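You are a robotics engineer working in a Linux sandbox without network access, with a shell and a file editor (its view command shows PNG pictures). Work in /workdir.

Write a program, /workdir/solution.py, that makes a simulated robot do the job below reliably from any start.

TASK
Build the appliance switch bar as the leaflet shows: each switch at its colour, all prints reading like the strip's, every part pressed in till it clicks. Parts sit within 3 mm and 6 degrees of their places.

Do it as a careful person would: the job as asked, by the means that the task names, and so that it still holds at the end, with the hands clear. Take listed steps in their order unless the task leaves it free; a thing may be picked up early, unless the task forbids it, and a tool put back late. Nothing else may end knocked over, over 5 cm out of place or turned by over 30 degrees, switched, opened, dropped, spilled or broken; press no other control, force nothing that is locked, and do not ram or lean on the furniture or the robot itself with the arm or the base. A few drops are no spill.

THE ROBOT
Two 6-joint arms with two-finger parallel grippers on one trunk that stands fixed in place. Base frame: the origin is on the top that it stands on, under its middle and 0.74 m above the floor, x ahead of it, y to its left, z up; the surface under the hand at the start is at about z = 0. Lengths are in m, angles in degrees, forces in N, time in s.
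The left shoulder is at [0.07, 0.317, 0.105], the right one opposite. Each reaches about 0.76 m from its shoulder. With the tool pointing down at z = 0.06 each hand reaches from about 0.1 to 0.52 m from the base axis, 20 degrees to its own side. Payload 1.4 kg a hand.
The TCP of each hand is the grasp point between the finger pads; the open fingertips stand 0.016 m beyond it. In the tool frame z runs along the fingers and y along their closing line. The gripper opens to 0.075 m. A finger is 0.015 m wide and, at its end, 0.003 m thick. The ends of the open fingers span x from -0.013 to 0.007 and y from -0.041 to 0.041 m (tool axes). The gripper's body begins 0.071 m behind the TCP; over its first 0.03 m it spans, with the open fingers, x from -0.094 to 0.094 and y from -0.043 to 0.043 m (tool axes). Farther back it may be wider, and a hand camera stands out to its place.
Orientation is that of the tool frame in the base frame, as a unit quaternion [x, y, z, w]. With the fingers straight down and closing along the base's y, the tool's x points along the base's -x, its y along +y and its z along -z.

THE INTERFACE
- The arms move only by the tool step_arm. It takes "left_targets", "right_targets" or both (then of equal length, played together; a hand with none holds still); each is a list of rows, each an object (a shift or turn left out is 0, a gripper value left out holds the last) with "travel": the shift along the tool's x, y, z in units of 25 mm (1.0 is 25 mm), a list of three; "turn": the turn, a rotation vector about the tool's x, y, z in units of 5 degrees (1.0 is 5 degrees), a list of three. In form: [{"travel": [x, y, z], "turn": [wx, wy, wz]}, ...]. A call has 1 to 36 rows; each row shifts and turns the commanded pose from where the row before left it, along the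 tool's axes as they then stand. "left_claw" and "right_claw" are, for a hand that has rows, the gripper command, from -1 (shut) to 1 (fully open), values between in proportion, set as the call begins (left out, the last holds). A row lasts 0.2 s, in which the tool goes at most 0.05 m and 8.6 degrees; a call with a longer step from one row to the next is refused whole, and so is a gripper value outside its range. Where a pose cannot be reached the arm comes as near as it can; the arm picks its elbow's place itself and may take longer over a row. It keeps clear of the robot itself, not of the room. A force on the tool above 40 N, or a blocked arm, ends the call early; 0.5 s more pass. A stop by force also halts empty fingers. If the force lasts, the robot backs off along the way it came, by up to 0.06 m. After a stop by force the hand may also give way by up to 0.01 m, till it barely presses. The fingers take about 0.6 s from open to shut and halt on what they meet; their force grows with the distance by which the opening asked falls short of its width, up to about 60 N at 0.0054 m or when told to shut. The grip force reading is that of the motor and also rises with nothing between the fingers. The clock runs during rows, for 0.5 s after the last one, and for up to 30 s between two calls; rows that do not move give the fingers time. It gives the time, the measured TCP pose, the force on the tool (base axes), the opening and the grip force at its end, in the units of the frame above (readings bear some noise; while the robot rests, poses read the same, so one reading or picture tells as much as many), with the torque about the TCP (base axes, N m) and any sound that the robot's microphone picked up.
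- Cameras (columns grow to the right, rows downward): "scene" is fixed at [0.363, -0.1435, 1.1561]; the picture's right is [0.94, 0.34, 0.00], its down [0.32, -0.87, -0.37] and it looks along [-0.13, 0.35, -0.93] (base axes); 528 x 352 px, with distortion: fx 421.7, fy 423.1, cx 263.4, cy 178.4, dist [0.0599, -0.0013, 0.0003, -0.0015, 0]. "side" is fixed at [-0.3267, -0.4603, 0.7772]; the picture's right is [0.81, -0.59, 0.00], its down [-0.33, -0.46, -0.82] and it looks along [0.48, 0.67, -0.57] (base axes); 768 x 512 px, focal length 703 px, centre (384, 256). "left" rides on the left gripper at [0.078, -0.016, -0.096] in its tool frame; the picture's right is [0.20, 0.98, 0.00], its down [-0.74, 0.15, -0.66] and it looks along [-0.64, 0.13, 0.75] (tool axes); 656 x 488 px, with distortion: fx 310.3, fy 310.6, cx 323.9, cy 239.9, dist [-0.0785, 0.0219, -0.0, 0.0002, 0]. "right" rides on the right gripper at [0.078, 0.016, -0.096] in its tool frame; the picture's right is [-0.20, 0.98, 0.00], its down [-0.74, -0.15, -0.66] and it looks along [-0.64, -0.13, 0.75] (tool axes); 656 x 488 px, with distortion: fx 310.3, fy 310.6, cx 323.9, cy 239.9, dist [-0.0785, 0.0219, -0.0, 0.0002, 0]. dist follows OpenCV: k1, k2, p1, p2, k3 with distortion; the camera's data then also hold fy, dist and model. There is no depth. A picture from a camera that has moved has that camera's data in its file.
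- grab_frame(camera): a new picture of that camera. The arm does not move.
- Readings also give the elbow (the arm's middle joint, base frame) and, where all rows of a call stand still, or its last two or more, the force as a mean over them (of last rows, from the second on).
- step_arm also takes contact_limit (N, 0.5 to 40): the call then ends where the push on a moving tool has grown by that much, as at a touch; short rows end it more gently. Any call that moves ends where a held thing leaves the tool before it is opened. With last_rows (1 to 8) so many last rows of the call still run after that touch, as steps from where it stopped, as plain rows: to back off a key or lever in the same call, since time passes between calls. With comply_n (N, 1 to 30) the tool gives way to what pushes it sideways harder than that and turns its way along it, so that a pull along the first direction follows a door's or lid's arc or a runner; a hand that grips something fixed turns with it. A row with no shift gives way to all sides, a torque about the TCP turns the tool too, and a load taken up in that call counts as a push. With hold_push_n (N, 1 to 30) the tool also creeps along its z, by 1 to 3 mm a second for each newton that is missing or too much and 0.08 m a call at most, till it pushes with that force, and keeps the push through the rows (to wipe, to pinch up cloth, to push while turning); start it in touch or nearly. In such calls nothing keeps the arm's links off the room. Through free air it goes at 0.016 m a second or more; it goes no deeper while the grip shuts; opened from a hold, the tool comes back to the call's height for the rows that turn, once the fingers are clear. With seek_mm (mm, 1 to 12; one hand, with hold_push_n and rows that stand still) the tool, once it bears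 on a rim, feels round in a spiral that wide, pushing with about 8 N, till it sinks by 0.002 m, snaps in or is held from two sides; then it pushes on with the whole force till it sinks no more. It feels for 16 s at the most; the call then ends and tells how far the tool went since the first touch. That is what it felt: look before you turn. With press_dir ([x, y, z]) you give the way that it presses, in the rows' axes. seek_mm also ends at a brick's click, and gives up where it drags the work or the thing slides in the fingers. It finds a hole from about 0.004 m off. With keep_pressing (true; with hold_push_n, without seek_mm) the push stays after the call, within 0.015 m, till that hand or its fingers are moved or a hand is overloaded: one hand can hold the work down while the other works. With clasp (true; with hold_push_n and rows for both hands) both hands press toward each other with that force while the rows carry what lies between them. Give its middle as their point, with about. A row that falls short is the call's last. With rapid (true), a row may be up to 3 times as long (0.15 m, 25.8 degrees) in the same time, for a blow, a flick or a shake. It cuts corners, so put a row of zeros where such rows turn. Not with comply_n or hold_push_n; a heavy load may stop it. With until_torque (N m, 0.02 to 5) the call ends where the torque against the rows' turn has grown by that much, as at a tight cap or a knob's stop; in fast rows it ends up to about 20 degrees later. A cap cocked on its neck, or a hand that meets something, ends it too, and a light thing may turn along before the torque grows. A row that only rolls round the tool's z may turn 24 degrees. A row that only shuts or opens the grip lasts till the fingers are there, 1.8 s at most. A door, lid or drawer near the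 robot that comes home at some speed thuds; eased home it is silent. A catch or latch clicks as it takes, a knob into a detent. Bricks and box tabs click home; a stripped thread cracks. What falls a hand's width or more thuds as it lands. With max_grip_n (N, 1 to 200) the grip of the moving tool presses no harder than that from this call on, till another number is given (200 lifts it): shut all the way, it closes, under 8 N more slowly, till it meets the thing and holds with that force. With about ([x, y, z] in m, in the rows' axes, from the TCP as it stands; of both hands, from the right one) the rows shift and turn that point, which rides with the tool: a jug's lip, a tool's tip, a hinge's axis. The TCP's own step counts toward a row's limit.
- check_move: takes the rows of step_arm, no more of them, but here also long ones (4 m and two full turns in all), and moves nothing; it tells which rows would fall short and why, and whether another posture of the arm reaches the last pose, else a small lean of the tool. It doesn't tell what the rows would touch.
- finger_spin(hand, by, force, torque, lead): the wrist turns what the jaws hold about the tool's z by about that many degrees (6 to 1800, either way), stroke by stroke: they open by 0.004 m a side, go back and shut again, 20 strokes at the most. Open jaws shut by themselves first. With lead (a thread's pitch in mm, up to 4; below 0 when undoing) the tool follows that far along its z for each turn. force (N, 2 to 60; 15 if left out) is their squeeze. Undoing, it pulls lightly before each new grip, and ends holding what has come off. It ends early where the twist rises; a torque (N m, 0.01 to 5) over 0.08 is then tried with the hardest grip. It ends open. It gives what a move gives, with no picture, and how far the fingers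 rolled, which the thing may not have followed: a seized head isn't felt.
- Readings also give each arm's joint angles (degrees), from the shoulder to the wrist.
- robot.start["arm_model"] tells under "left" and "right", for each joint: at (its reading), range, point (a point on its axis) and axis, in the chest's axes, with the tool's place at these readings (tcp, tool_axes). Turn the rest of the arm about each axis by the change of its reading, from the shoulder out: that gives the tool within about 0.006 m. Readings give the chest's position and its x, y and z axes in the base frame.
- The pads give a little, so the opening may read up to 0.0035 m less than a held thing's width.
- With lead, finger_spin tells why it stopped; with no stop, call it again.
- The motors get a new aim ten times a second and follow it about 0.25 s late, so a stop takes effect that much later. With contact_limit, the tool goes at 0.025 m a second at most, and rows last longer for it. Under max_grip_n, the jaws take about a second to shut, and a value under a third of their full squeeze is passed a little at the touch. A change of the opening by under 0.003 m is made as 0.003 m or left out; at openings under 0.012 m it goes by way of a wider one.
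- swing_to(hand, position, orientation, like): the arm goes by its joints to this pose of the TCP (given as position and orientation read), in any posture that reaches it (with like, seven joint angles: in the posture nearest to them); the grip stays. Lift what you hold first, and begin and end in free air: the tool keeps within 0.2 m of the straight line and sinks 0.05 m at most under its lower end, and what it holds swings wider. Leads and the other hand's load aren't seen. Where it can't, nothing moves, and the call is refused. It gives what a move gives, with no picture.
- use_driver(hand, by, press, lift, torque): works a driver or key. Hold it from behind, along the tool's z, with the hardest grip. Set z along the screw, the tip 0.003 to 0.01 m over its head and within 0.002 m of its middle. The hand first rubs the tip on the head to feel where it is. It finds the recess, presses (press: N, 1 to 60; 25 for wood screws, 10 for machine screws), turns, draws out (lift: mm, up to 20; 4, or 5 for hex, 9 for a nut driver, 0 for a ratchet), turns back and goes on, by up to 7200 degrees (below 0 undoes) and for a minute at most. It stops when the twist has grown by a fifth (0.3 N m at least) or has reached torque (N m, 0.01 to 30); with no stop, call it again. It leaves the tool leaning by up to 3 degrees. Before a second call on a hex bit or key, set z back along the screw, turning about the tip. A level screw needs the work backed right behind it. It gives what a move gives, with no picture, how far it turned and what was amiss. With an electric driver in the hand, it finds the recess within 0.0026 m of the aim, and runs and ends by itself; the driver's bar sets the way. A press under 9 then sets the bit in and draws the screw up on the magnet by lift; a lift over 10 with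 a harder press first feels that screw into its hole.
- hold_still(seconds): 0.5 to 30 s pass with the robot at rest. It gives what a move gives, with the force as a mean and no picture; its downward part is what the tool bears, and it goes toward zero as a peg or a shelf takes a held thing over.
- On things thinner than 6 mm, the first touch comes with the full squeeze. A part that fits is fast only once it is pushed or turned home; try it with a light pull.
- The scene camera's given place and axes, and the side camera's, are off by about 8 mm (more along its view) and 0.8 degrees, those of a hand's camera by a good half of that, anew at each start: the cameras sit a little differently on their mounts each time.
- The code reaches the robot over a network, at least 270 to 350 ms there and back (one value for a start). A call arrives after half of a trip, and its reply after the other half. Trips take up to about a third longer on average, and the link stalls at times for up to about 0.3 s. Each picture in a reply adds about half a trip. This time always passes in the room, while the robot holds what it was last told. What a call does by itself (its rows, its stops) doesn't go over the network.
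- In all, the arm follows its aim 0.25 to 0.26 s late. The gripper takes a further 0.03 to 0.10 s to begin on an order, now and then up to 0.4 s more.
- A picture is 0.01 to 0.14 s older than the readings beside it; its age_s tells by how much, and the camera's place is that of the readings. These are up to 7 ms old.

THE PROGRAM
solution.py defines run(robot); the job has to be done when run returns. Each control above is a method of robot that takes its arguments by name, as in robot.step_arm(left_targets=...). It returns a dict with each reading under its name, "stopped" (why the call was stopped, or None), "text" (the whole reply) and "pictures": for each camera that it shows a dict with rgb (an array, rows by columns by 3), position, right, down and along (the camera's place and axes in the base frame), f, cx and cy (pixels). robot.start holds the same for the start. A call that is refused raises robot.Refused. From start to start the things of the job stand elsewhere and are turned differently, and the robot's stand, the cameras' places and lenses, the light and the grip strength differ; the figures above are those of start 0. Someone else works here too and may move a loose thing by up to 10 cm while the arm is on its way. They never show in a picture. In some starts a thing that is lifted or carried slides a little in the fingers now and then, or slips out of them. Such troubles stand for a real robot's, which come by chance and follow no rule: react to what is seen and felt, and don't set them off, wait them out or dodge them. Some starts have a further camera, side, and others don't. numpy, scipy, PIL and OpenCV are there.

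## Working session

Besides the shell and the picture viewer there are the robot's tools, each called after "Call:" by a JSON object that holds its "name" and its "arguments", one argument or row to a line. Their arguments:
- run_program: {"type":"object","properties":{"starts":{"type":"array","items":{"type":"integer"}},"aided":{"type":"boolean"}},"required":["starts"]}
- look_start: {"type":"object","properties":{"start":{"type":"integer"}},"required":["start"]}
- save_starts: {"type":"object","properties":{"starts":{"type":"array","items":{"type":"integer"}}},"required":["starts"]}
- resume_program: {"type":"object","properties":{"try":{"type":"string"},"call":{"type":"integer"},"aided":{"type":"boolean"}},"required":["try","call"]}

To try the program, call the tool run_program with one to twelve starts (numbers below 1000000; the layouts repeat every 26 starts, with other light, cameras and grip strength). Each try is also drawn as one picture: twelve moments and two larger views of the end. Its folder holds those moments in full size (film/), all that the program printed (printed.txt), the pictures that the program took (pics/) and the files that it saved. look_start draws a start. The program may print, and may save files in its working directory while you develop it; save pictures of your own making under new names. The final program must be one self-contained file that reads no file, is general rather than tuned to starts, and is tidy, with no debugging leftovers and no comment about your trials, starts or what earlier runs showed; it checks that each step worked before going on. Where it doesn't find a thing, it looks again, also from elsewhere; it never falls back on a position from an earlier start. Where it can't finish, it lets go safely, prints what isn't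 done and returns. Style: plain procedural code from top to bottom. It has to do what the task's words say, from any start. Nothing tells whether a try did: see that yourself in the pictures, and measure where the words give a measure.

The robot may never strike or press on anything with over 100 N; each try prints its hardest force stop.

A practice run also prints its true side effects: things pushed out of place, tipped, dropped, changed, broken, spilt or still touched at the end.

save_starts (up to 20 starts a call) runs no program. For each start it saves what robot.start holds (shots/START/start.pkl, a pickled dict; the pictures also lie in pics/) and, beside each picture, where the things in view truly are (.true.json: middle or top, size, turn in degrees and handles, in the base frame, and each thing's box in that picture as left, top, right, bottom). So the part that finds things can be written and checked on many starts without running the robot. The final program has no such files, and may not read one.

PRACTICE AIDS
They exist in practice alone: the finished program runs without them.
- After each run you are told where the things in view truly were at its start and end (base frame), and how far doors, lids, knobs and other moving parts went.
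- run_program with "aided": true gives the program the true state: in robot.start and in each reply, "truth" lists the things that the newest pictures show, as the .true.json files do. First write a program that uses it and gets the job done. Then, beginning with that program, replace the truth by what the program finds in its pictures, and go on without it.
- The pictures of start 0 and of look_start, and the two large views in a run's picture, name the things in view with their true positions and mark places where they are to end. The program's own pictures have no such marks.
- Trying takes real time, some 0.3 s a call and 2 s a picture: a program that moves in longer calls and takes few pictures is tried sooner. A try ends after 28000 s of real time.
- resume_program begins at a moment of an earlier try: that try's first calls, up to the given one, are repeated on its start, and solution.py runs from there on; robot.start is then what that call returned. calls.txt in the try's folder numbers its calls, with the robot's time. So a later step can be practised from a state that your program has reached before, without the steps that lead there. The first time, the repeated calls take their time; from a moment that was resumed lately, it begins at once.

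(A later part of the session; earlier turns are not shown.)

View /workdir/v/b.png

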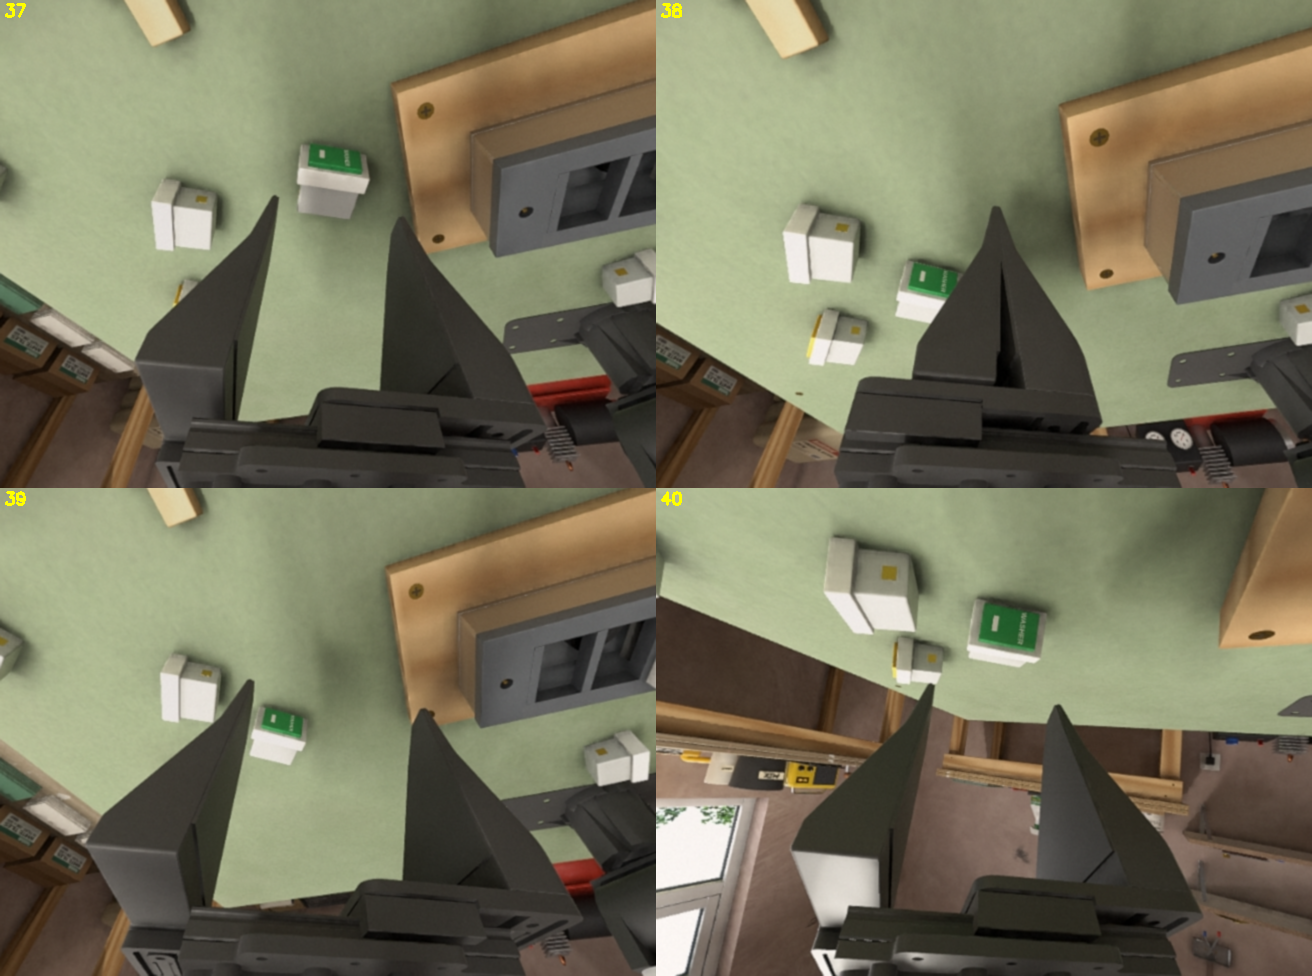

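Call:
{"name": "run_program", "arguments": {
  "starts": [421,422,423,424,425,427,430,433,439,440,453,456],
  "aided": false
}}

```text
start 421: the program ran to its end; ended at 1494 s after 732 calls; force stops 0; side effects: none; picture: runs/059_start421/film.png
truly, at the start (base frame, m): cable grommet middle [0.147, 0.09, 0.008], turned -5.0 degrees; cable grommet middle [0.09, -0.164, 0.008], turned -85.0 degrees; grid frame middle [0.42, 0.265, 0.017], turned -90.0 degrees; red oven switch module middle [0.103, 0.022, 0.012], turned -117.0 degrees; blue fridge switch module middle [0.211, 0.454, 0.012], turned 26.0 degrees; green washer switch module middle [0.126, 0.206, 0.012], turned 88.0 degrees; yellow hood switch module middle [0.262, 0.336, 0.012], turned -68.0 degrees; fuse module middle [0.359, 0.142, 0.012], turned -170.0 degrees; fuse module middle [0.333, 0.39, 0.012], turned 63.0 degrees; fuse module middle [0.426, -0.288, 0.012], turned 74.0 degrees; fuse module middle [0.21, 0.193, 0.012], turned -10.0 degrees; clip-on face plate middle [0.42, -0.045, 0.017], turned -90.0 degrees; blue tap valve middle [0.415, -0.38, 0.035], turned -90.0 degrees; spout bush middle [0.33, -0.375, 0.011], turned -90.0 degrees; valve shroud middle [0.255, -0.325, 0.017], turned -90.0 degrees; red tap valve middle [0.415, -0.45, 0.035], turned -90.0 degrees
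truly, at the end (base frame, m): cable grommet middle [0.285, 0.05, 0.024], turned 161.0 degrees; cable grommet middle [0.285, 0.17, 0.024], turned 159.0 degrees; grid frame middle [0.285, 0.11, 0.053], turned -90.0 degrees; red oven switch module middle [0.285, 0.201, 0.053], turned -90.0 degrees; blue fridge switch module middle [0.285, 0.149, 0.053], turned -90.0 degrees; green washer switch module middle [0.285, 0.097, 0.053], turned -90.0 degrees; yellow hood switch module middle [0.285, 0.045, 0.053], turned -91.0 degrees; fuse module middle [0.285, 0.123, 0.052], turned -90.0 degrees; fuse module middle [0.285, 0.175, 0.052], turned -90.0 degrees; fuse module middle [0.285, 0.019, 0.052], turned -90.0 degrees; fuse module middle [0.285, 0.071, 0.052], turned -90.0 degrees; clip-on face plate middle [0.285, 0.11, 0.062], turned -90.0 degrees; valve shroud middle [0.255, -0.325, 0.017], turned -90.0 degrees; spout bush middle [0.33, -0.375, 0.011], turned -90.0 degrees; blue index button middle [0.245, -0.4, 0.008], turned -90.0 degrees; blue tap valve middle [0.415, -0.38, 0.035], turned -90.0 degrees

start 422: the program ran to its end; ended at 1223 s after 578 calls; force stops 0; side effects: none; picture: runs/059_start422/film.png
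truly, at the start (base frame, m): cable grommet middle [0.321, 0.098, 0.008], turned -81.0 degrees; cable grommet middle [0.109, -0.083, 0.008], turned -51.0 degrees; grid frame middle [0.42, 0.465, 0.017], turned -90.0 degrees; red oven switch module middle [0.173, 0.207, 0.012], turned 10.0 degrees; blue fridge switch module middle [0.191, 0.418, 0.012], turned 154.0 degrees; green washer switch module middle [0.36, 0.262, 0.012], turned 179.0 degrees; yellow hood switch module middle [0.156, 0.603, 0.012], turned -175.0 degrees; fuse module middle [0.32, 0.526, 0.012], turned 46.0 degrees; fuse module middle [0.259, 0.605, 0.012], turned -47.0 degrees; fuse module middle [0.179, 0.05, 0.012], turned -88.0 degrees; fuse module middle [0.179, 0.504, 0.012], turned -110.0 degrees; clip-on face plate middle [0.42, 0.155, 0.017], turned -90.0 degrees; red tap valve middle [0.415, -0.25, 0.035], turned -90.0 degrees; cross handle middle [0.33, -0.265, 0.007], turned -100.0 degrees; blue tap valve middle [0.415, -0.18, 0.035], turned -90.0 degrees; spout bush middle [0.33, -0.175, 0.011], turned -90.0 degrees
truly, at the end (base frame, m): cable grommet middle [0.285, 0.25, 0.024], turned -49.0 degrees; cable grommet middle [0.285, 0.37, 0.024], turned 24.0 degrees; grid frame middle [0.285, 0.31, 0.053], turned -90.0 degrees; red oven switch module middle [0.285, 0.401, 0.053], turned -90.0 degrees; blue fridge switch module middle [0.285, 0.349, 0.053], turned -90.0 degrees; green washer switch module middle [0.285, 0.297, 0.053], turned -90.0 degrees; yellow hood switch module middle [0.285, 0.245, 0.053], turned -90.0 degrees; fuse module middle [0.285, 0.375, 0.052], turned -90.0 degrees; fuse module middle [0.285, 0.271, 0.052], turned -90.0 degrees; fuse module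 middle [0.285, 0.219, 0.052], turned -90.0 degrees; fuse module middle [0.285, 0.323, 0.052], turned -90.0 degrees; clip-on face plate middle [0.285, 0.31, 0.062], turned -90.0 degrees; pillar base ring middle [0.245, -0.275, 0.004], turned -90.0 degrees; cross handle middle [0.33, -0.265, 0.007], turned -100.0 degrees; blue index button middle [0.245, -0.2, 0.008], turned -90.0 degrees; spout bush middle [0.33, -0.175, 0.011], turned -90.0 degrees
Trying again, as the arm was stopped: stopped in row 12 (left hand): the held thing left the tool; the commanded pose is now the measured one.

start 423: the program ran to its end; ended at 1171 s after 564 calls; force stops 0; side effects: none; picture: runs/059_start423/film.png
truly, at the start (base frame, m): cable grommet middle [0.212, 0.182, 0.008], turned 98.0 degrees; cable grommet middle [0.082, 0.097, 0.008], turned -16.0 degrees; grid frame middle [0.42, 0.465, 0.017], turned -90.0 degrees; red oven switch module middle [0.359, -0.028, 0.012], turned -122.0 degrees; blue fridge switch module middle [0.268, 0.696, 0.012], turned -44.0 degrees; green washer switch module middle [0.368, 0.645, 0.012], turned -81.0 degrees; yellow hood switch module middle [0.132, 0.685, 0.012], turned 159.0 degrees; fuse module middle [0.337, 0.533, 0.012], turned 155.0 degrees; fuse module middle [0.188, 0.408, 0.012], turned 46.0 degrees; fuse module middle [0.366, 0.247, 0.012], turned 103.0 degrees; fuse module middle [0.157, 0.578, 0.012], turned 134.0 degrees; clip-on face plate middle [0.42, 0.155, 0.017], turned -90.0 degrees; red tap valve middle [0.415, -0.25, 0.035], turned -90.0 degrees; cross handle middle [0.33, -0.265, 0.007], turned -100.0 degrees; blue tap valve middle [0.415, -0.18, 0.035], turned -90.0 degrees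; spout bush middle [0.33, -0.175, 0.011], turned -90.0 degrees
truly, at the end (base frame, m): cable grommet middle [0.285, 0.25, 0.024], turned 100.0 degrees; cable grommet middle [0.285, 0.37, 0.024], turned 29.0 degrees; grid frame middle [0.285, 0.31, 0.053], turned -90.0 degrees; red oven switch module middle [0.285, 0.401, 0.053], turned -90.0 degrees; blue fridge switch module middle [0.285, 0.349, 0.053], turned -90.0 degrees; green washer switch module middle [0.285, 0.297, 0.053], turned -90.0 degrees; yellow hood switch module middle [0.285, 0.245, 0.053], turned -90.0 degrees; fuse module middle [0.285, 0.271, 0.052], turned -90.0 degrees; fuse module middle [0.285, 0.375, 0.052], turned -90.0 degrees; fuse module middle [0.285, 0.219, 0.052], turned -90.0 degrees; fuse module middle [0.285, 0.323, 0.052], turned -90.0 degrees; clip-on face plate middle [0.285, 0.31, 0.062], turned -90.0 degrees; pillar base ring middle [0.245, -0.275, 0.004], turned -90.0 degrees; cross handle middle [0.33, -0.265, 0.007], turned -100.0 degrees; blue index button middle [0.245, -0.2, 0.008], turned -90.0 degrees; spout bush middle [0.33, -0.175, 0.011], turned -90.0 degrees

start 424: the program ran to its end; ended at 1338 s after 633 calls; force stops 0; side effects: none; picture: runs/059_start424/film.png
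truly, at the start (base frame, m): cable grommet middle [0.183, -0.241, 0.008], turned 28.0 degrees; cable grommet middle [0.196, -0.108, 0.008], turned 169.0 degrees; grid frame middle [0.42, 0.265, 0.017], turned -90.0 degrees; red oven switch module middle [0.155, 0.057, 0.012], turned 167.0 degrees; blue fridge switch module middle [0.286, 0.506, 0.012], turned 109.0 degrees; green washer switch module middle [0.241, 0.381, 0.012], turned -94.0 degrees; yellow hood switch module middle [0.242, 0.303, 0.012], turned -119.0 degrees; fuse module middle [0.202, 0.231, 0.012], turned 29.0 degrees; fuse module middle [0.364, 0.239, 0.012], turned 30.0 degrees; fuse module middle [0.081, -0.105, 0.012], turned 143.0 degrees; fuse module middle [0.228, 0.511, 0.012], turned 5.0 degrees; clip-on face plate middle [0.42, -0.045, 0.017], turned -90.0 degrees; blue tap valve middle [0.415, -0.38, 0.035], turned -90.0 degrees; spout bush middle [0.33, -0.375, 0.011], turned -90.0 degrees; valve shroud middle [0.255, -0.325, 0.017], turned -90.0 degrees; red tap valve middle [0.415, -0.45, 0.035], turned -90.0 degrees
truly, at the end (base frame, m): cable grommet middle [0.285, 0.17, 0.024], turned 164.0 degrees; cable grommet middle [0.285, 0.05, 0.024], turned -133.0 degrees; grid frame middle [0.285, 0.11, 0.053], turned -90.0 degrees; red oven switch module middle [0.285, 0.201, 0.053], turned -90.0 degrees; blue fridge switch module middle [0.285, 0.149, 0.053], turned -90.0 degrees; green washer switch module middle [0.285, 0.097, 0.053], turned -91.0 degrees; yellow hood switch module middle [0.285, 0.045, 0.053], turned -90.0 degrees; fuse module middle [0.285, 0.175, 0.052], turned -90.0 degrees; fuse module middle [0.285, 0.123, 0.052], turned -90.0 degrees; fuse module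 middle [0.285, 0.071, 0.052], turned -90.0 degrees; fuse module middle [0.285, 0.019, 0.052], turned -90.0 degrees; clip-on face plate middle [0.285, 0.11, 0.062], turned -90.0 degrees; valve shroud middle [0.255, -0.325, 0.017], turned -90.0 degrees; spout bush middle [0.33, -0.375, 0.011], turned -90.0 degrees; blue index button middle [0.245, -0.4, 0.008], turned -90.0 degrees; blue tap valve middle [0.415, -0.38, 0.035], turned -90.0 degrees
Trying again, as the fingers did not get round the part.

start 425: the program ran to its end; ended at 1168 s after 590 calls; force stops 0; side effects: none; picture: runs/059_start425/film.png
truly, at the start (base frame, m): cable grommet middle [0.187, 0.005, 0.008], turned -140.0 degrees; cable grommet middle [0.416, -0.024, 0.008], turned -14.0 degrees; grid frame middle [0.42, 0.465, 0.017], turned -90.0 degrees; red oven switch module middle [0.137, 0.09, 0.012], turned 72.0 degrees; blue fridge switch module middle [0.332, 0.513, 0.012], turned 110.0 degrees; green washer switch module middle [0.09, 0.486, 0.012], turned 33.0 degrees; yellow hood switch module middle [0.302, 0.719, 0.012], turned -141.0 degrees; fuse module middle [0.203, 0.276, 0.012], turned -129.0 degrees; fuse module middle [0.277, 0.592, 0.012], turned 167.0 degrees; fuse module middle [0.298, 0.129, 0.012], turned 21.0 degrees; fuse module middle [0.208, 0.47, 0.012], turned 174.0 degrees; clip-on face plate middle [0.42, 0.155, 0.017], turned -90.0 degrees; red tap valve middle [0.415, -0.25, 0.035], turned -90.0 degrees; cross handle middle [0.33, -0.265, 0.007], turned -100.0 degrees; blue tap valve middle [0.415, -0.18, 0.035], turned -90.0 degrees; spout bush middle [0.33, -0.175, 0.011], turned -90.0 degrees
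truly, at the end (base frame, m): cable grommet middle [0.285, 0.37, 0.024], turned -78.0 degrees; cable grommet middle [0.285, 0.25, 0.024], turned 15.0 degrees; grid frame middle [0.285, 0.31, 0.053], turned -90.0 degrees; red oven switch module middle [0.285, 0.401, 0.053], turned -90.0 degrees; blue fridge switch module middle [0.285, 0.349, 0.053], turned -90.0 degrees; green washer switch module middle [0.285, 0.297, 0.053], turned -90.0 degrees; yellow hood switch module middle [0.285, 0.245, 0.053], turned -90.0 degrees; fuse module middle [0.285, 0.271, 0.052], turned -90.0 degrees; fuse module middle [0.285, 0.375, 0.052], turned -90.0 degrees; fuse module middle [0.285, 0.219, 0.052], turned -90.0 degrees; fuse module middle [0.285, 0.323, 0.052], turned -90.0 degrees; clip-on face plate middle [0.285, 0.31, 0.062], turned -90.0 degrees; pillar base ring middle [0.245, -0.275, 0.004], turned -90.0 degrees; cross handle middle [0.33, -0.265, 0.007], turned -100.0 degrees; blue index button middle [0.245, -0.2, 0.008], turned -90.0 degrees; spout bush middle [0.33, -0.175, 0.011], turned -90.0 degrees

start 427: the program ran to its end; ended at 1264 s after 605 calls; force stops 0; side effects: none; picture: runs/059_start427/film.png
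truly, at the start (base frame, m): cable grommet middle [0.351, -0.124, 0.008], turned -108.0 degrees; cable grommet middle [0.321, -0.008, 0.008], turned -79.0 degrees; grid frame middle [0.42, 0.465, 0.017], turned -90.0 degrees; red oven switch module middle [0.219, 0.095, 0.012], turned -127.0 degrees; blue fridge switch module middle [0.31, 0.601, 0.012], turned 63.0 degrees; green washer switch module middle [0.365, 0.47, 0.012], turned -128.0 degrees; yellow hood switch module middle [0.036, 0.628, 0.012], turned -68.0 degrees; fuse module middle [0.391, 0.702, 0.012], turned 146.0 degrees; fuse module middle [0.088, 0.546, 0.012], turned -8.0 degrees; fuse module middle [0.203, -0.067, 0.012], turned -92.0 degrees; fuse module middle [0.131, 0.387, 0.012], turned -63.0 degrees; clip-on face plate middle [0.42, 0.155, 0.017], turned -90.0 degrees; red tap valve middle [0.415, -0.25, 0.035], turned -90.0 degrees; cross handle middle [0.33, -0.265, 0.007], turned -100.0 degrees; blue tap valve middle [0.415, -0.18, 0.035], turned -90.0 degrees; spout bush middle [0.33, -0.175, 0.011], turned -90.0 degrees
truly, at the end (base frame, m): cable grommet middle [0.285, 0.37, 0.024], turned -65.0 degrees; cable grommet middle [0.285, 0.25, 0.024], turned -36.0 degrees; grid frame middle [0.285, 0.31, 0.053], turned -90.0 degrees; red oven switch module middle [0.285, 0.401, 0.053], turned -90.0 degrees; blue fridge switch module middle [0.285, 0.349, 0.053], turned -90.0 degrees; green washer switch module middle [0.285, 0.297, 0.053], turned -90.0 degrees; yellow hood switch module middle [0.285, 0.245, 0.053], turned -90.0 degrees; fuse module middle [0.285, 0.323, 0.052], turned -90.0 degrees; fuse module middle [0.285, 0.375, 0.052], turned -90.0 degrees; fuse module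 middle [0.285, 0.219, 0.052], turned -90.0 degrees; fuse module middle [0.285, 0.271, 0.052], turned -90.0 degrees; clip-on face plate middle [0.285, 0.31, 0.062], turned -90.0 degrees; pillar base ring middle [0.245, -0.275, 0.004], turned -90.0 degrees; cross handle middle [0.33, -0.265, 0.007], turned -100.0 degrees; blue index button middle [0.245, -0.2, 0.008], turned -90.0 degrees; spout bush middle [0.33, -0.175, 0.011], turned -90.0 degrees
Trying again, as no clear way for the arm.
Trying again, as no clear way for the arm.
Trying again, as no clear way for the arm.
Trying again, as no clear way for the arm.
Trying again, as no clear way for the arm.
Trying again, as no clear way for the arm.

start 430: the program ran to its end; ended at 1220 s after 574 calls; force stops 0; side effects: none; picture: runs/059_start430/film.png
truly, at the start (base frame, m): cable grommet middle [0.027, 0.094, 0.008], turned -73.0 degrees; cable grommet middle [0.139, -0.019, 0.008], turned -61.0 degrees; grid frame middle [0.37, 0.315, 0.017], turned -90.0 degrees; red oven switch module middle [0.281, -0.135, 0.012], turned 142.0 degrees; blue fridge switch module middle [0.223, 0.477, 0.012], turned 146.0 degrees; green washer switch module middle [0.157, 0.303, 0.012], turned -46.0 degrees; yellow hood switch module middle [0.291, 0.547, 0.012], turned -3.0 degrees; fuse module middle [0.098, 0.488, 0.012], turned -155.0 degrees; fuse module middle [0.278, 0.341, 0.012], turned -172.0 degrees; fuse module middle [0.317, 0.089, 0.012], turned -18.0 degrees; fuse module middle [0.035, 0.565, 0.012], turned 130.0 degrees; clip-on face plate middle [0.37, 0.005, 0.017], turned -90.0 degrees; blue tap valve middle [0.365, -0.33, 0.035], turned -90.0 degrees; red tap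 valve middle [0.365, -0.4, 0.035], turned -90.0 degrees; spout bush middle [0.28, -0.325, 0.011], turned -90.0 degrees; leaflet middle [0.534, 0.425, 0.133], turned -90.0 degrees
truly, at the end (base frame, m): cable grommet middle [0.235, 0.22, 0.024], turned 31.0 degrees; cable grommet middle [0.235, 0.1, 0.024], turned 14.0 degrees; grid frame middle [0.235, 0.16, 0.053], turned -90.0 degrees; red oven switch module middle [0.235, 0.251, 0.053], turned -90.0 degrees; blue fridge switch module middle [0.235, 0.199, 0.053], turned -90.0 degrees; green washer switch module middle [0.235, 0.147, 0.053], turned -90.0 degrees; yellow hood switch module middle [0.235, 0.095, 0.053], turned -90.0 degrees; fuse module middle [0.235, 0.225, 0.052], turned -90.0 degrees; fuse module middle [0.235, 0.173, 0.052], turned -90.0 degrees; fuse module middle [0.235, 0.069, 0.052], turned -90.0 degrees; fuse module middle [0.235, 0.121, 0.052], turned -90.0 degrees; clip-on face plate middle [0.235, 0.16, 0.062], turned -90.0 degrees; spout bush middle [0.28, -0.325, 0.011], turned -90.0 degrees; valve shroud middle [0.205, -0.275, 0.017], turned -90.0 degrees; blue tap valve middle [0.365, -0.33, 0.035], turned -90.0 degrees; blue index button middle [0.195, -0.35, 0.008], turned -90.0 degrees

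start 433: the program ran to its end; ended at 1445 s after 688 calls; force stops 0; side effects: none; picture: runs/059_start433/film.png
truly, at the start (base frame, m): cable grommet middle [0.415, -0.299, 0.008], turned -47.0 degrees; cable grommet middle [0.191, -0.089, 0.008], turned 111.0 degrees; grid frame middle [0.42, 0.265, 0.017], turned -90.0 degrees; red oven switch module middle [0.339, -0.287, 0.012], turned -149.0 degrees; blue fridge switch module middle [0.294, 0.294, 0.012], turned 23.0 degrees; green washer switch module middle [0.167, 0.305, 0.012], turned -98.0 degrees; yellow hood switch module middle [0.428, 0.53, 0.012], turned -71.0 degrees; fuse module middle [0.144, 0.218, 0.012], turned -156.0 degrees; fuse module middle [0.135, 0.134, 0.012], turned 82.0 degrees; fuse module middle [0.279, -0.072, 0.012], turned 174.0 degrees; fuse module middle [0.262, 0.466, 0.012], turned 89.0 degrees; clip-on face plate middle [0.419, -0.05, 0.017], turned -91.0 degrees; blue tap valve middle [0.415, -0.38, 0.035], turned -90.0 degrees; spout bush middle [0.33, -0.375, 0.011], turned -90.0 degrees; valve shroud middle [0.255, -0.325, 0.017], turned -90.0 degrees; red tap valve middle [0.415, -0.45, 0.035], turned -90.0 degrees
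truly, at the end (base frame, m): cable grommet middle [0.285, 0.17, 0.024], turned 70.0 degrees; cable grommet middle [0.285, 0.05, 0.024], turned -162.0 degrees; grid frame middle [0.285, 0.11, 0.053], turned -90.0 degrees; red oven switch module middle [0.285, 0.201, 0.053], turned -90.0 degrees; blue fridge switch module middle [0.285, 0.149, 0.053], turned -90.0 degrees; green washer switch module middle [0.285, 0.097, 0.053], turned -90.0 degrees; yellow hood switch module middle [0.285, 0.045, 0.053], turned -90.0 degrees; fuse module middle [0.285, 0.175, 0.052], turned -90.0 degrees; fuse module middle [0.285, 0.071, 0.052], turned -90.0 degrees; fuse module middle [0.285, 0.019, 0.052], turned -90.0 degrees; fuse module middle [0.285, 0.123, 0.052], turned -90.0 degrees; clip-on face plate middle [0.285, 0.11, 0.062], turned -90.0 degrees; valve shroud middle [0.255, -0.325, 0.017], turned -90.0 degrees; spout bush middle [0.33, -0.375, 0.011], turned -90.0 degrees; blue index button middle [0.245, -0.4, 0.008], turned -90.0 degrees; blue tap valve middle [0.415, -0.38, 0.035], turned -90.0 degrees
Trying again, as the arm was stopped: stopped in row 14 (left hand): the held thing left the tool; the commanded pose is now the measured one.

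start 439: the program ran to its end; ended at 1268 s after 631 calls; force stops 0; side effects: none; picture: runs/059_start439/film.png
truly, at the start (base frame, m): cable grommet middle [0.13, 0.156, 0.008], turned 106.0 degrees; cable grommet middle [0.208, 0.163, 0.008], turned -177.0 degrees; grid frame middle [0.42, 0.465, 0.017], turned -90.0 degrees; red oven switch module middle [0.2, 0.039, 0.012], turned 72.0 degrees; blue fridge switch module middle [0.156, 0.263, 0.012], turned 30.0 degrees; green washer switch module middle [0.198, 0.353, 0.012], turned -84.0 degrees; yellow hood switch module middle [0.358, 0.693, 0.012], turned -165.0 degrees; fuse module middle [0.311, 0.548, 0.012], turned -12.0 degrees; fuse module middle [0.211, 0.453, 0.012], turned -83.0 degrees; fuse module middle [0.286, 0.071, 0.012], turned -97.0 degrees; fuse module middle [0.139, 0.576, 0.012], turned -169.0 degrees; clip-on face plate middle [0.421, 0.156, 0.017], turned -90.0 degrees; red tap valve middle [0.415, -0.25, 0.035], turned -90.0 degrees; cross handle middle [0.33, -0.265, 0.007], turned -100.0 degrees; blue tap valve middle [0.415, -0.18, 0.035], turned -90.0 degrees; spout bush middle [0.33, -0.175, 0.011], turned -90.0 degrees
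truly, at the end (base frame, m): cable grommet middle [0.285, 0.37, 0.024], turned 135.0 degrees; cable grommet middle [0.285, 0.25, 0.024], turned -177.0 degrees; grid frame middle [0.285, 0.31, 0.053], turned -90.0 degrees; red oven switch module middle [0.285, 0.401, 0.053], turned -90.0 degrees; blue fridge switch module middle [0.285, 0.349, 0.053], turned -90.0 degrees; green washer switch module middle [0.285, 0.297, 0.053], turned -90.0 degrees; yellow hood switch module middle [0.285, 0.245, 0.053], turned -90.0 degrees; fuse module middle [0.285, 0.375, 0.052], turned -90.0 degrees; fuse module middle [0.285, 0.323, 0.052], turned -90.0 degrees; fuse module middle [0.285, 0.219, 0.052], turned -90.0 degrees; fuse module middle [0.285, 0.271, 0.052], turned -90.0 degrees; clip-on face plate middle [0.285, 0.31, 0.062], turned -90.0 degrees; pillar base ring middle [0.245, -0.275, 0.004], turned -90.0 degrees; cross handle middle [0.33, -0.265, 0.007], turned -100.0 degrees; blue index button middle [0.245, -0.2, 0.008], turned -90.0 degrees; spout bush middle [0.33, -0.175, 0.011], turned -90.0 degrees
Trying again, as the arm fell short.
Trying again, as the arm fell short.
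Trying again, as no clear way for the arm.

start 440: the program ran to its end; ended at 1208 s after 587 calls; force stops 0; side effects: none; picture: runs/059_start440/film.png
truly, at the start (base frame, m): cable grommet middle [0.298, 0.06, 0.008], turned -101.0 degrees; cable grommet middle [0.186, 0.153, 0.008], turned -163.0 degrees; grid frame middle [0.42, 0.465, 0.017], turned -90.0 degrees; red oven switch module middle [0.146, 0.052, 0.012], turned 70.0 degrees; blue fridge switch module middle [0.149, 0.295, 0.012], turned 1.0 degrees; green washer switch module middle [0.362, 0.427, 0.012], turned -165.0 degrees; yellow hood switch module middle [0.295, 0.541, 0.012], turned -76.0 degrees; fuse module middle [0.057, 0.494, 0.012], turned -155.0 degrees; fuse module middle [0.133, 0.407, 0.012], turned -166.0 degrees; fuse module middle [0.126, -0.081, 0.012], turned 10.0 degrees; fuse module middle [0.315, 0.648, 0.012], turned 19.0 degrees; clip-on face plate middle [0.42, 0.155, 0.017], turned -90.0 degrees; red tap valve middle [0.415, -0.25, 0.035], turned -90.0 degrees; cross handle middle [0.33, -0.265, 0.007], turned -100.0 degrees; blue tap valve middle [0.415, -0.18, 0.035], turned -90.0 degrees; spout bush middle [0.33, -0.175, 0.011], turned -90.0 degrees
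truly, at the end (base frame, m): cable grommet middle [0.285, 0.37, 0.024], turned -55.0 degrees; cable grommet middle [0.285, 0.25, 0.024], turned -118.0 degrees; grid frame middle [0.285, 0.31, 0.053], turned -90.0 degrees; red oven switch module middle [0.285, 0.401, 0.053], turned -90.0 degrees; blue fridge switch module middle [0.285, 0.349, 0.053], turned -90.0 degrees; green washer switch module middle [0.285, 0.297, 0.053], turned -90.0 degrees; yellow hood switch module middle [0.285, 0.245, 0.053], turned -90.0 degrees; fuse module middle [0.285, 0.323, 0.052], turned -90.0 degrees; fuse module middle [0.285, 0.375, 0.052], turned -90.0 degrees; fuse module middle [0.285, 0.219, 0.052], turned -90.0 degrees; fuse module middle [0.285, 0.271, 0.052], turned -90.0 degrees; clip-on face plate middle [0.285, 0.31, 0.062], turned -90.0 degrees; pillar base ring middle [0.245, -0.275, 0.004], turned -90.0 degrees; cross handle middle [0.33, -0.265, 0.007], turned -100.0 degrees; blue index button middle [0.245, -0.2, 0.008], turned -90.0 degrees; spout bush middle [0.33, -0.175, 0.011], turned -90.0 degrees

start 453: the program ran to its end; ended at 1287 s after 609 calls; force stops 0; side effects: none; picture: runs/059_start453/film.png
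truly, at the start (base frame, m): cable grommet middle [0.351, -0.124, 0.008], turned -108.0 degrees; cable grommet middle [0.321, -0.008, 0.008], turned -79.0 degrees; grid frame middle [0.42, 0.465, 0.017], turned -90.0 degrees; red oven switch module middle [0.219, 0.095, 0.012], turned -127.0 degrees; blue fridge switch module middle [0.31, 0.601, 0.012], turned 63.0 degrees; green washer switch module middle [0.365, 0.47, 0.012], turned -128.0 degrees; yellow hood switch module middle [0.036, 0.628, 0.012], turned -68.0 degrees; fuse module middle [0.391, 0.702, 0.012], turned 146.0 degrees; fuse module middle [0.088, 0.546, 0.012], turned -8.0 degrees; fuse module middle [0.203, -0.067, 0.012], turned -92.0 degrees; fuse module middle [0.131, 0.387, 0.012], turned -63.0 degrees; clip-on face plate middle [0.42, 0.155, 0.017], turned -90.0 degrees; red tap valve middle [0.415, -0.25, 0.035], turned -90.0 degrees; cross handle middle [0.33, -0.265, 0.007], turned -100.0 degrees; blue tap valve middle [0.415, -0.18, 0.035], turned -90.0 degrees; spout bush middle [0.33, -0.175, 0.011], turned -90.0 degrees
truly, at the end (base frame, m): cable grommet middle [0.285, 0.37, 0.024], turned -65.0 degrees; cable grommet middle [0.285, 0.25, 0.024], turned -35.0 degrees; grid frame middle [0.285, 0.31, 0.053], turned -90.0 degrees; red oven switch module middle [0.285, 0.401, 0.053], turned -90.0 degrees; blue fridge switch module middle [0.285, 0.349, 0.053], turned -90.0 degrees; green washer switch module middle [0.285, 0.297, 0.053], turned -90.0 degrees; yellow hood switch module middle [0.285, 0.245, 0.053], turned -90.0 degrees; fuse module middle [0.285, 0.323, 0.052], turned -90.0 degrees; fuse module middle [0.285, 0.375, 0.052], turned -90.0 degrees; fuse module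 middle [0.285, 0.219, 0.052], turned -90.0 degrees; fuse module middle [0.285, 0.271, 0.052], turned -90.0 degrees; clip-on face plate middle [0.285, 0.31, 0.062], turned -90.0 degrees; pillar base ring middle [0.245, -0.275, 0.004], turned -90.0 degrees; cross handle middle [0.33, -0.265, 0.007], turned -100.0 degrees; blue index button middle [0.245, -0.2, 0.008], turned -90.0 degrees; spout bush middle [0.33, -0.175, 0.011], turned -90.0 degrees
Trying again, as no clear way for the arm.
Trying again, as no clear way for the arm.
Trying again, as no clear way for the arm.
Trying again, as no clear way for the arm.
Trying again, as no clear way for the arm.
Trying again, as no clear way for the arm.

start 456: the program ran to its end; ended at 1251 s after 625 calls; force stops 0; side effects: none; picture: runs/059_start456/film.png
truly, at the start (base frame, m): cable grommet middle [0.027, 0.094, 0.008], turned -73.0 degrees; cable grommet middle [0.139, -0.019, 0.008], turned -61.0 degrees; grid frame middle [0.37, 0.315, 0.017], turned -90.0 degrees; red oven switch module middle [0.281, -0.135, 0.012], turned 142.0 degrees; blue fridge switch module middle [0.223, 0.477, 0.012], turned 146.0 degrees; green washer switch module middle [0.157, 0.303, 0.012], turned -46.0 degrees; yellow hood switch module middle [0.291, 0.547, 0.012], turned -3.0 degrees; fuse module middle [0.098, 0.488, 0.012], turned -155.0 degrees; fuse module middle [0.278, 0.341, 0.012], turned -172.0 degrees; fuse module middle [0.317, 0.089, 0.012], turned -18.0 degrees; fuse module middle [0.035, 0.565, 0.012], turned 130.0 degrees; clip-on face plate middle [0.37, 0.005, 0.017], turned -90.0 degrees; blue tap valve middle [0.365, -0.33, 0.035], turned -90.0 degrees; red tap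 valve middle [0.365, -0.4, 0.035], turned -90.0 degrees; spout bush middle [0.28, -0.325, 0.011], turned -90.0 degrees; leaflet middle [0.534, 0.425, 0.133], turned -90.0 degrees
truly, at the end (base frame, m): cable grommet middle [0.235, 0.22, 0.024], turned 32.0 degrees; cable grommet middle [0.235, 0.1, 0.024], turned 14.0 degrees; grid frame middle [0.235, 0.16, 0.053], turned -90.0 degrees; red oven switch module middle [0.235, 0.251, 0.053], turned -90.0 degrees; blue fridge switch module middle [0.235, 0.199, 0.053], turned -90.0 degrees; green washer switch module middle [0.235, 0.147, 0.053], turned -90.0 degrees; yellow hood switch module middle [0.235, 0.095, 0.053], turned -90.0 degrees; fuse module middle [0.235, 0.173, 0.052], turned -90.0 degrees; fuse module middle [0.235, 0.225, 0.052], turned -90.0 degrees; fuse module middle [0.235, 0.069, 0.052], turned -90.0 degrees; fuse module middle [0.235, 0.121, 0.052], turned -90.0 degrees; clip-on face plate middle [0.235, 0.16, 0.062], turned -90.0 degrees; spout bush middle [0.28, -0.325, 0.011], turned -90.0 degrees; valve shroud middle [0.205, -0.275, 0.017], turned -90.0 degrees; blue tap valve middle [0.365, -0.33, 0.035], turned -90.0 degrees; blue index button middle [0.195, -0.35, 0.008], turned -90.0 degrees
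```

```bash
cd /workdir; python sm.py 059; grep -B4 "TROUBLE the fingers did not get round\|TROUBLE the arm fell" runs/059_*/dev.txt | cut -c14-230
```

```text
059_start421 .GRO .GRO? press@34 .GRI ...GRE ...RED ....lost@72 ..BLU .....b seek@100 YEL? press@101 .FUS ...FUS ....FUS ..FUS .PLA  real time 811 cpu 78 mem 267 
059_start422 .GRO .GRO .GRI ....GRE .lost@45 ...RED ...YEL ..BLU ..FUS ..FUS .!slip@95 ...FUS ..FUS .PLA  real time 662 cpu 57 mem 225 
059_start423 .GRO .b GRO .GRI ..RED ..YEL ......GRE ...BLU ...FUS ..FUS ...FUS ...FUS .PLA  real time 631 cpu 54 mem 244 
059_start424 .GRO? press@20 .!fingers did not get ro@26 .recons ..lost@31 recons ..GRO .GRI ...RED ...YEL ...GRE ..BLU ...FUS ..FUS ..FUS ..FUS .PLA  real time 759 cpu 75 mem 234 
059_start425 .GRO .recons .b GRO .GRI ..BLU ..GRE ...RED ........YEL ...FUS ..FUS ..FUS ..FUS .PLA  real time 640 cpu 60 mem 235 
059_start427 .GRO .GRO .GRI ...BLU ...RED ....GRE ......YEL .FUS .!no clear way for arm@88 ..FUS .!no clear way for arm@95 .!no clear way for arm@95 .!no clear way for arm@95 shove@95 !no clear way for arm@95 ....FUS .!no clear way for arm@106 shove@106 ..FUS .PLA  real time 716 cpu 88 mem 232 
059_start430 .GRO .GRO? press@20 .GRI ..BLU ...RED .lost@50 nograsp@50 .shove@53 recons shove@54 recons ....GRE ..YEL .FUS ...FUS ...FUS ..FUS .PLA  real time 663 cpu 69 mem 249 
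059_start433 .GRO .GRO? press@31 .GRI ..!slip@41 ..GRE ....BLU ...RED ...YEL ...b FUS ..FUS .....FUS ...FUS .PLA  real time 776 cpu 66 mem 377 
059_start439 .GRO .GRO .GRI .!arm fell short@31 .!arm fell short@32 .!no clear way for arm@32 ....GRE shove@45 ...BLU ....b seek@77 RED .....YEL ....FUS ..FUS ..FUS ..FUS .seek@128 PLA  real time 721 cpu 83 mem 235 
059_start440 .GRO .GRO .GRI ...GRE .nograsp@45 ...YEL ...b RED shovex2@69 ...BLU ..FUS ..FUS ..FUS ....FUS .PLA  real time 680 cpu 68 mem 259 
059_start453 .GRO .GRO .GRI .lost@32 ...RED ....BLU ..GRE ...lost@68 ....YEL .FUS .!no clear way for arm@85 ..FUS .!no clear way for arm@94 .!no clear way for arm@94 .!no clear way for arm@94 shove@94 !no clear way for arm@94 ....FUS .!no clear way for arm@105 shove@105 lost@107 ..b FUS .PLA  real time 744 cpu 83 mem 274 
059_start456 .GRO .GRO? press@35 .GRI nograsp@40 ..BLU shove@48 lost@50 ..YEL ....GRE ....RED ....FUS ..b FUS ..FUS ..FUS .PLA  real time 710 cpu 72 mem 236 
t424/dev.txt-[122 245s v26] look right at [346.8 -96.   71.8] q [ 29.  -6. 125.  72.   0.  -8.] doubt [2.4 2.  1.7 0.5 0.5 0.4] bias [ 0. -0.  0.  0. -0. -0.]
t424/dev.txt-[122 245s v26]   refit True 0.59 grommet [-5.2 -0.4 -1.1 -0.1  0.   0. ]
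t424/dev.txt-[123 245s v26]   REPLY step_arm None | ["right hand out of reach, approached as far as the arm can: row 9 (row 9: the arm would meet the robot's body; short by 0.004 m and 0.0 degrees)"] ['right hand out 
t424/dev.txt-[123 248s v26]   arrive [-0.9  1.8 12.2] dq [ 0.1 -0.5 -2.5  3.4  0.1  0. ] q [ 29.  -4. 132.  63.   0.  -8.] gap [14.5] [0.5, 0.2, 0.6]
t424/dev.txt:[123 248s v26] TROUBLE the fingers did not get round the part

t439/dev.txt-[127 236s v30] PICK blue at [  48.6 -131.8   12.4] left cost 1 from [ 1.  -0.  -0.1] x [0.1 0.  1. ]
t439/dev.txt-[131 241s v31] look left at [  45.4 -126.9   73.7] q [  2. -23. 137.  74.   7. -31.] placed bias [ 0.7 -0.1 -0.  -0.1  0.   0.2]
t439/dev.txt-[131 241s v31]   refit True 0.83 blue [-1.8 -0.1  0.5  0.5 -0.5  0.5]
t439/dev.txt-[132 241s v31]   REPLY step_arm None | ["left hand out of reach, approached as far as the arm can: row 3 (row 3: the arm would meet the robot's body; short by 0.004 m and 0.0 degrees)"] ['left hand out of
t439/dev.txt:[132 243s v31] TROUBLE the arm fell short
t439/dev.txt-[136 249s v31] PICK blue at [  49.  -132.4   12.3] left cost 1 from [ 1.  -0.  -0.1] x [0.1 0.  1. ]
t439/dev.txt-[139 253s v32] look left at [  46.3 -130.    76.5] q [  1. -24. 137.  75.   7. -31.] placed bias [ 0.7  0.1 -0.  -0.1  0.  -0. ]
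t439/dev.txt-[139 253s v32]   refit True 0.82 blue [-1.7  0.1 -0.2 -0.1  0.1 -0.2]
t439/dev.txt-[141 255s v32]   REPLY step_arm None | ["left hand out of reach, approached as far as the arm can: row 2 (row 2: the arm would meet the robot's body; short by 0.006 m and 0.0 degrees)"] ['left hand out of
t439/dev.txt:[141 256s v32] TROUBLE the arm fell short
```

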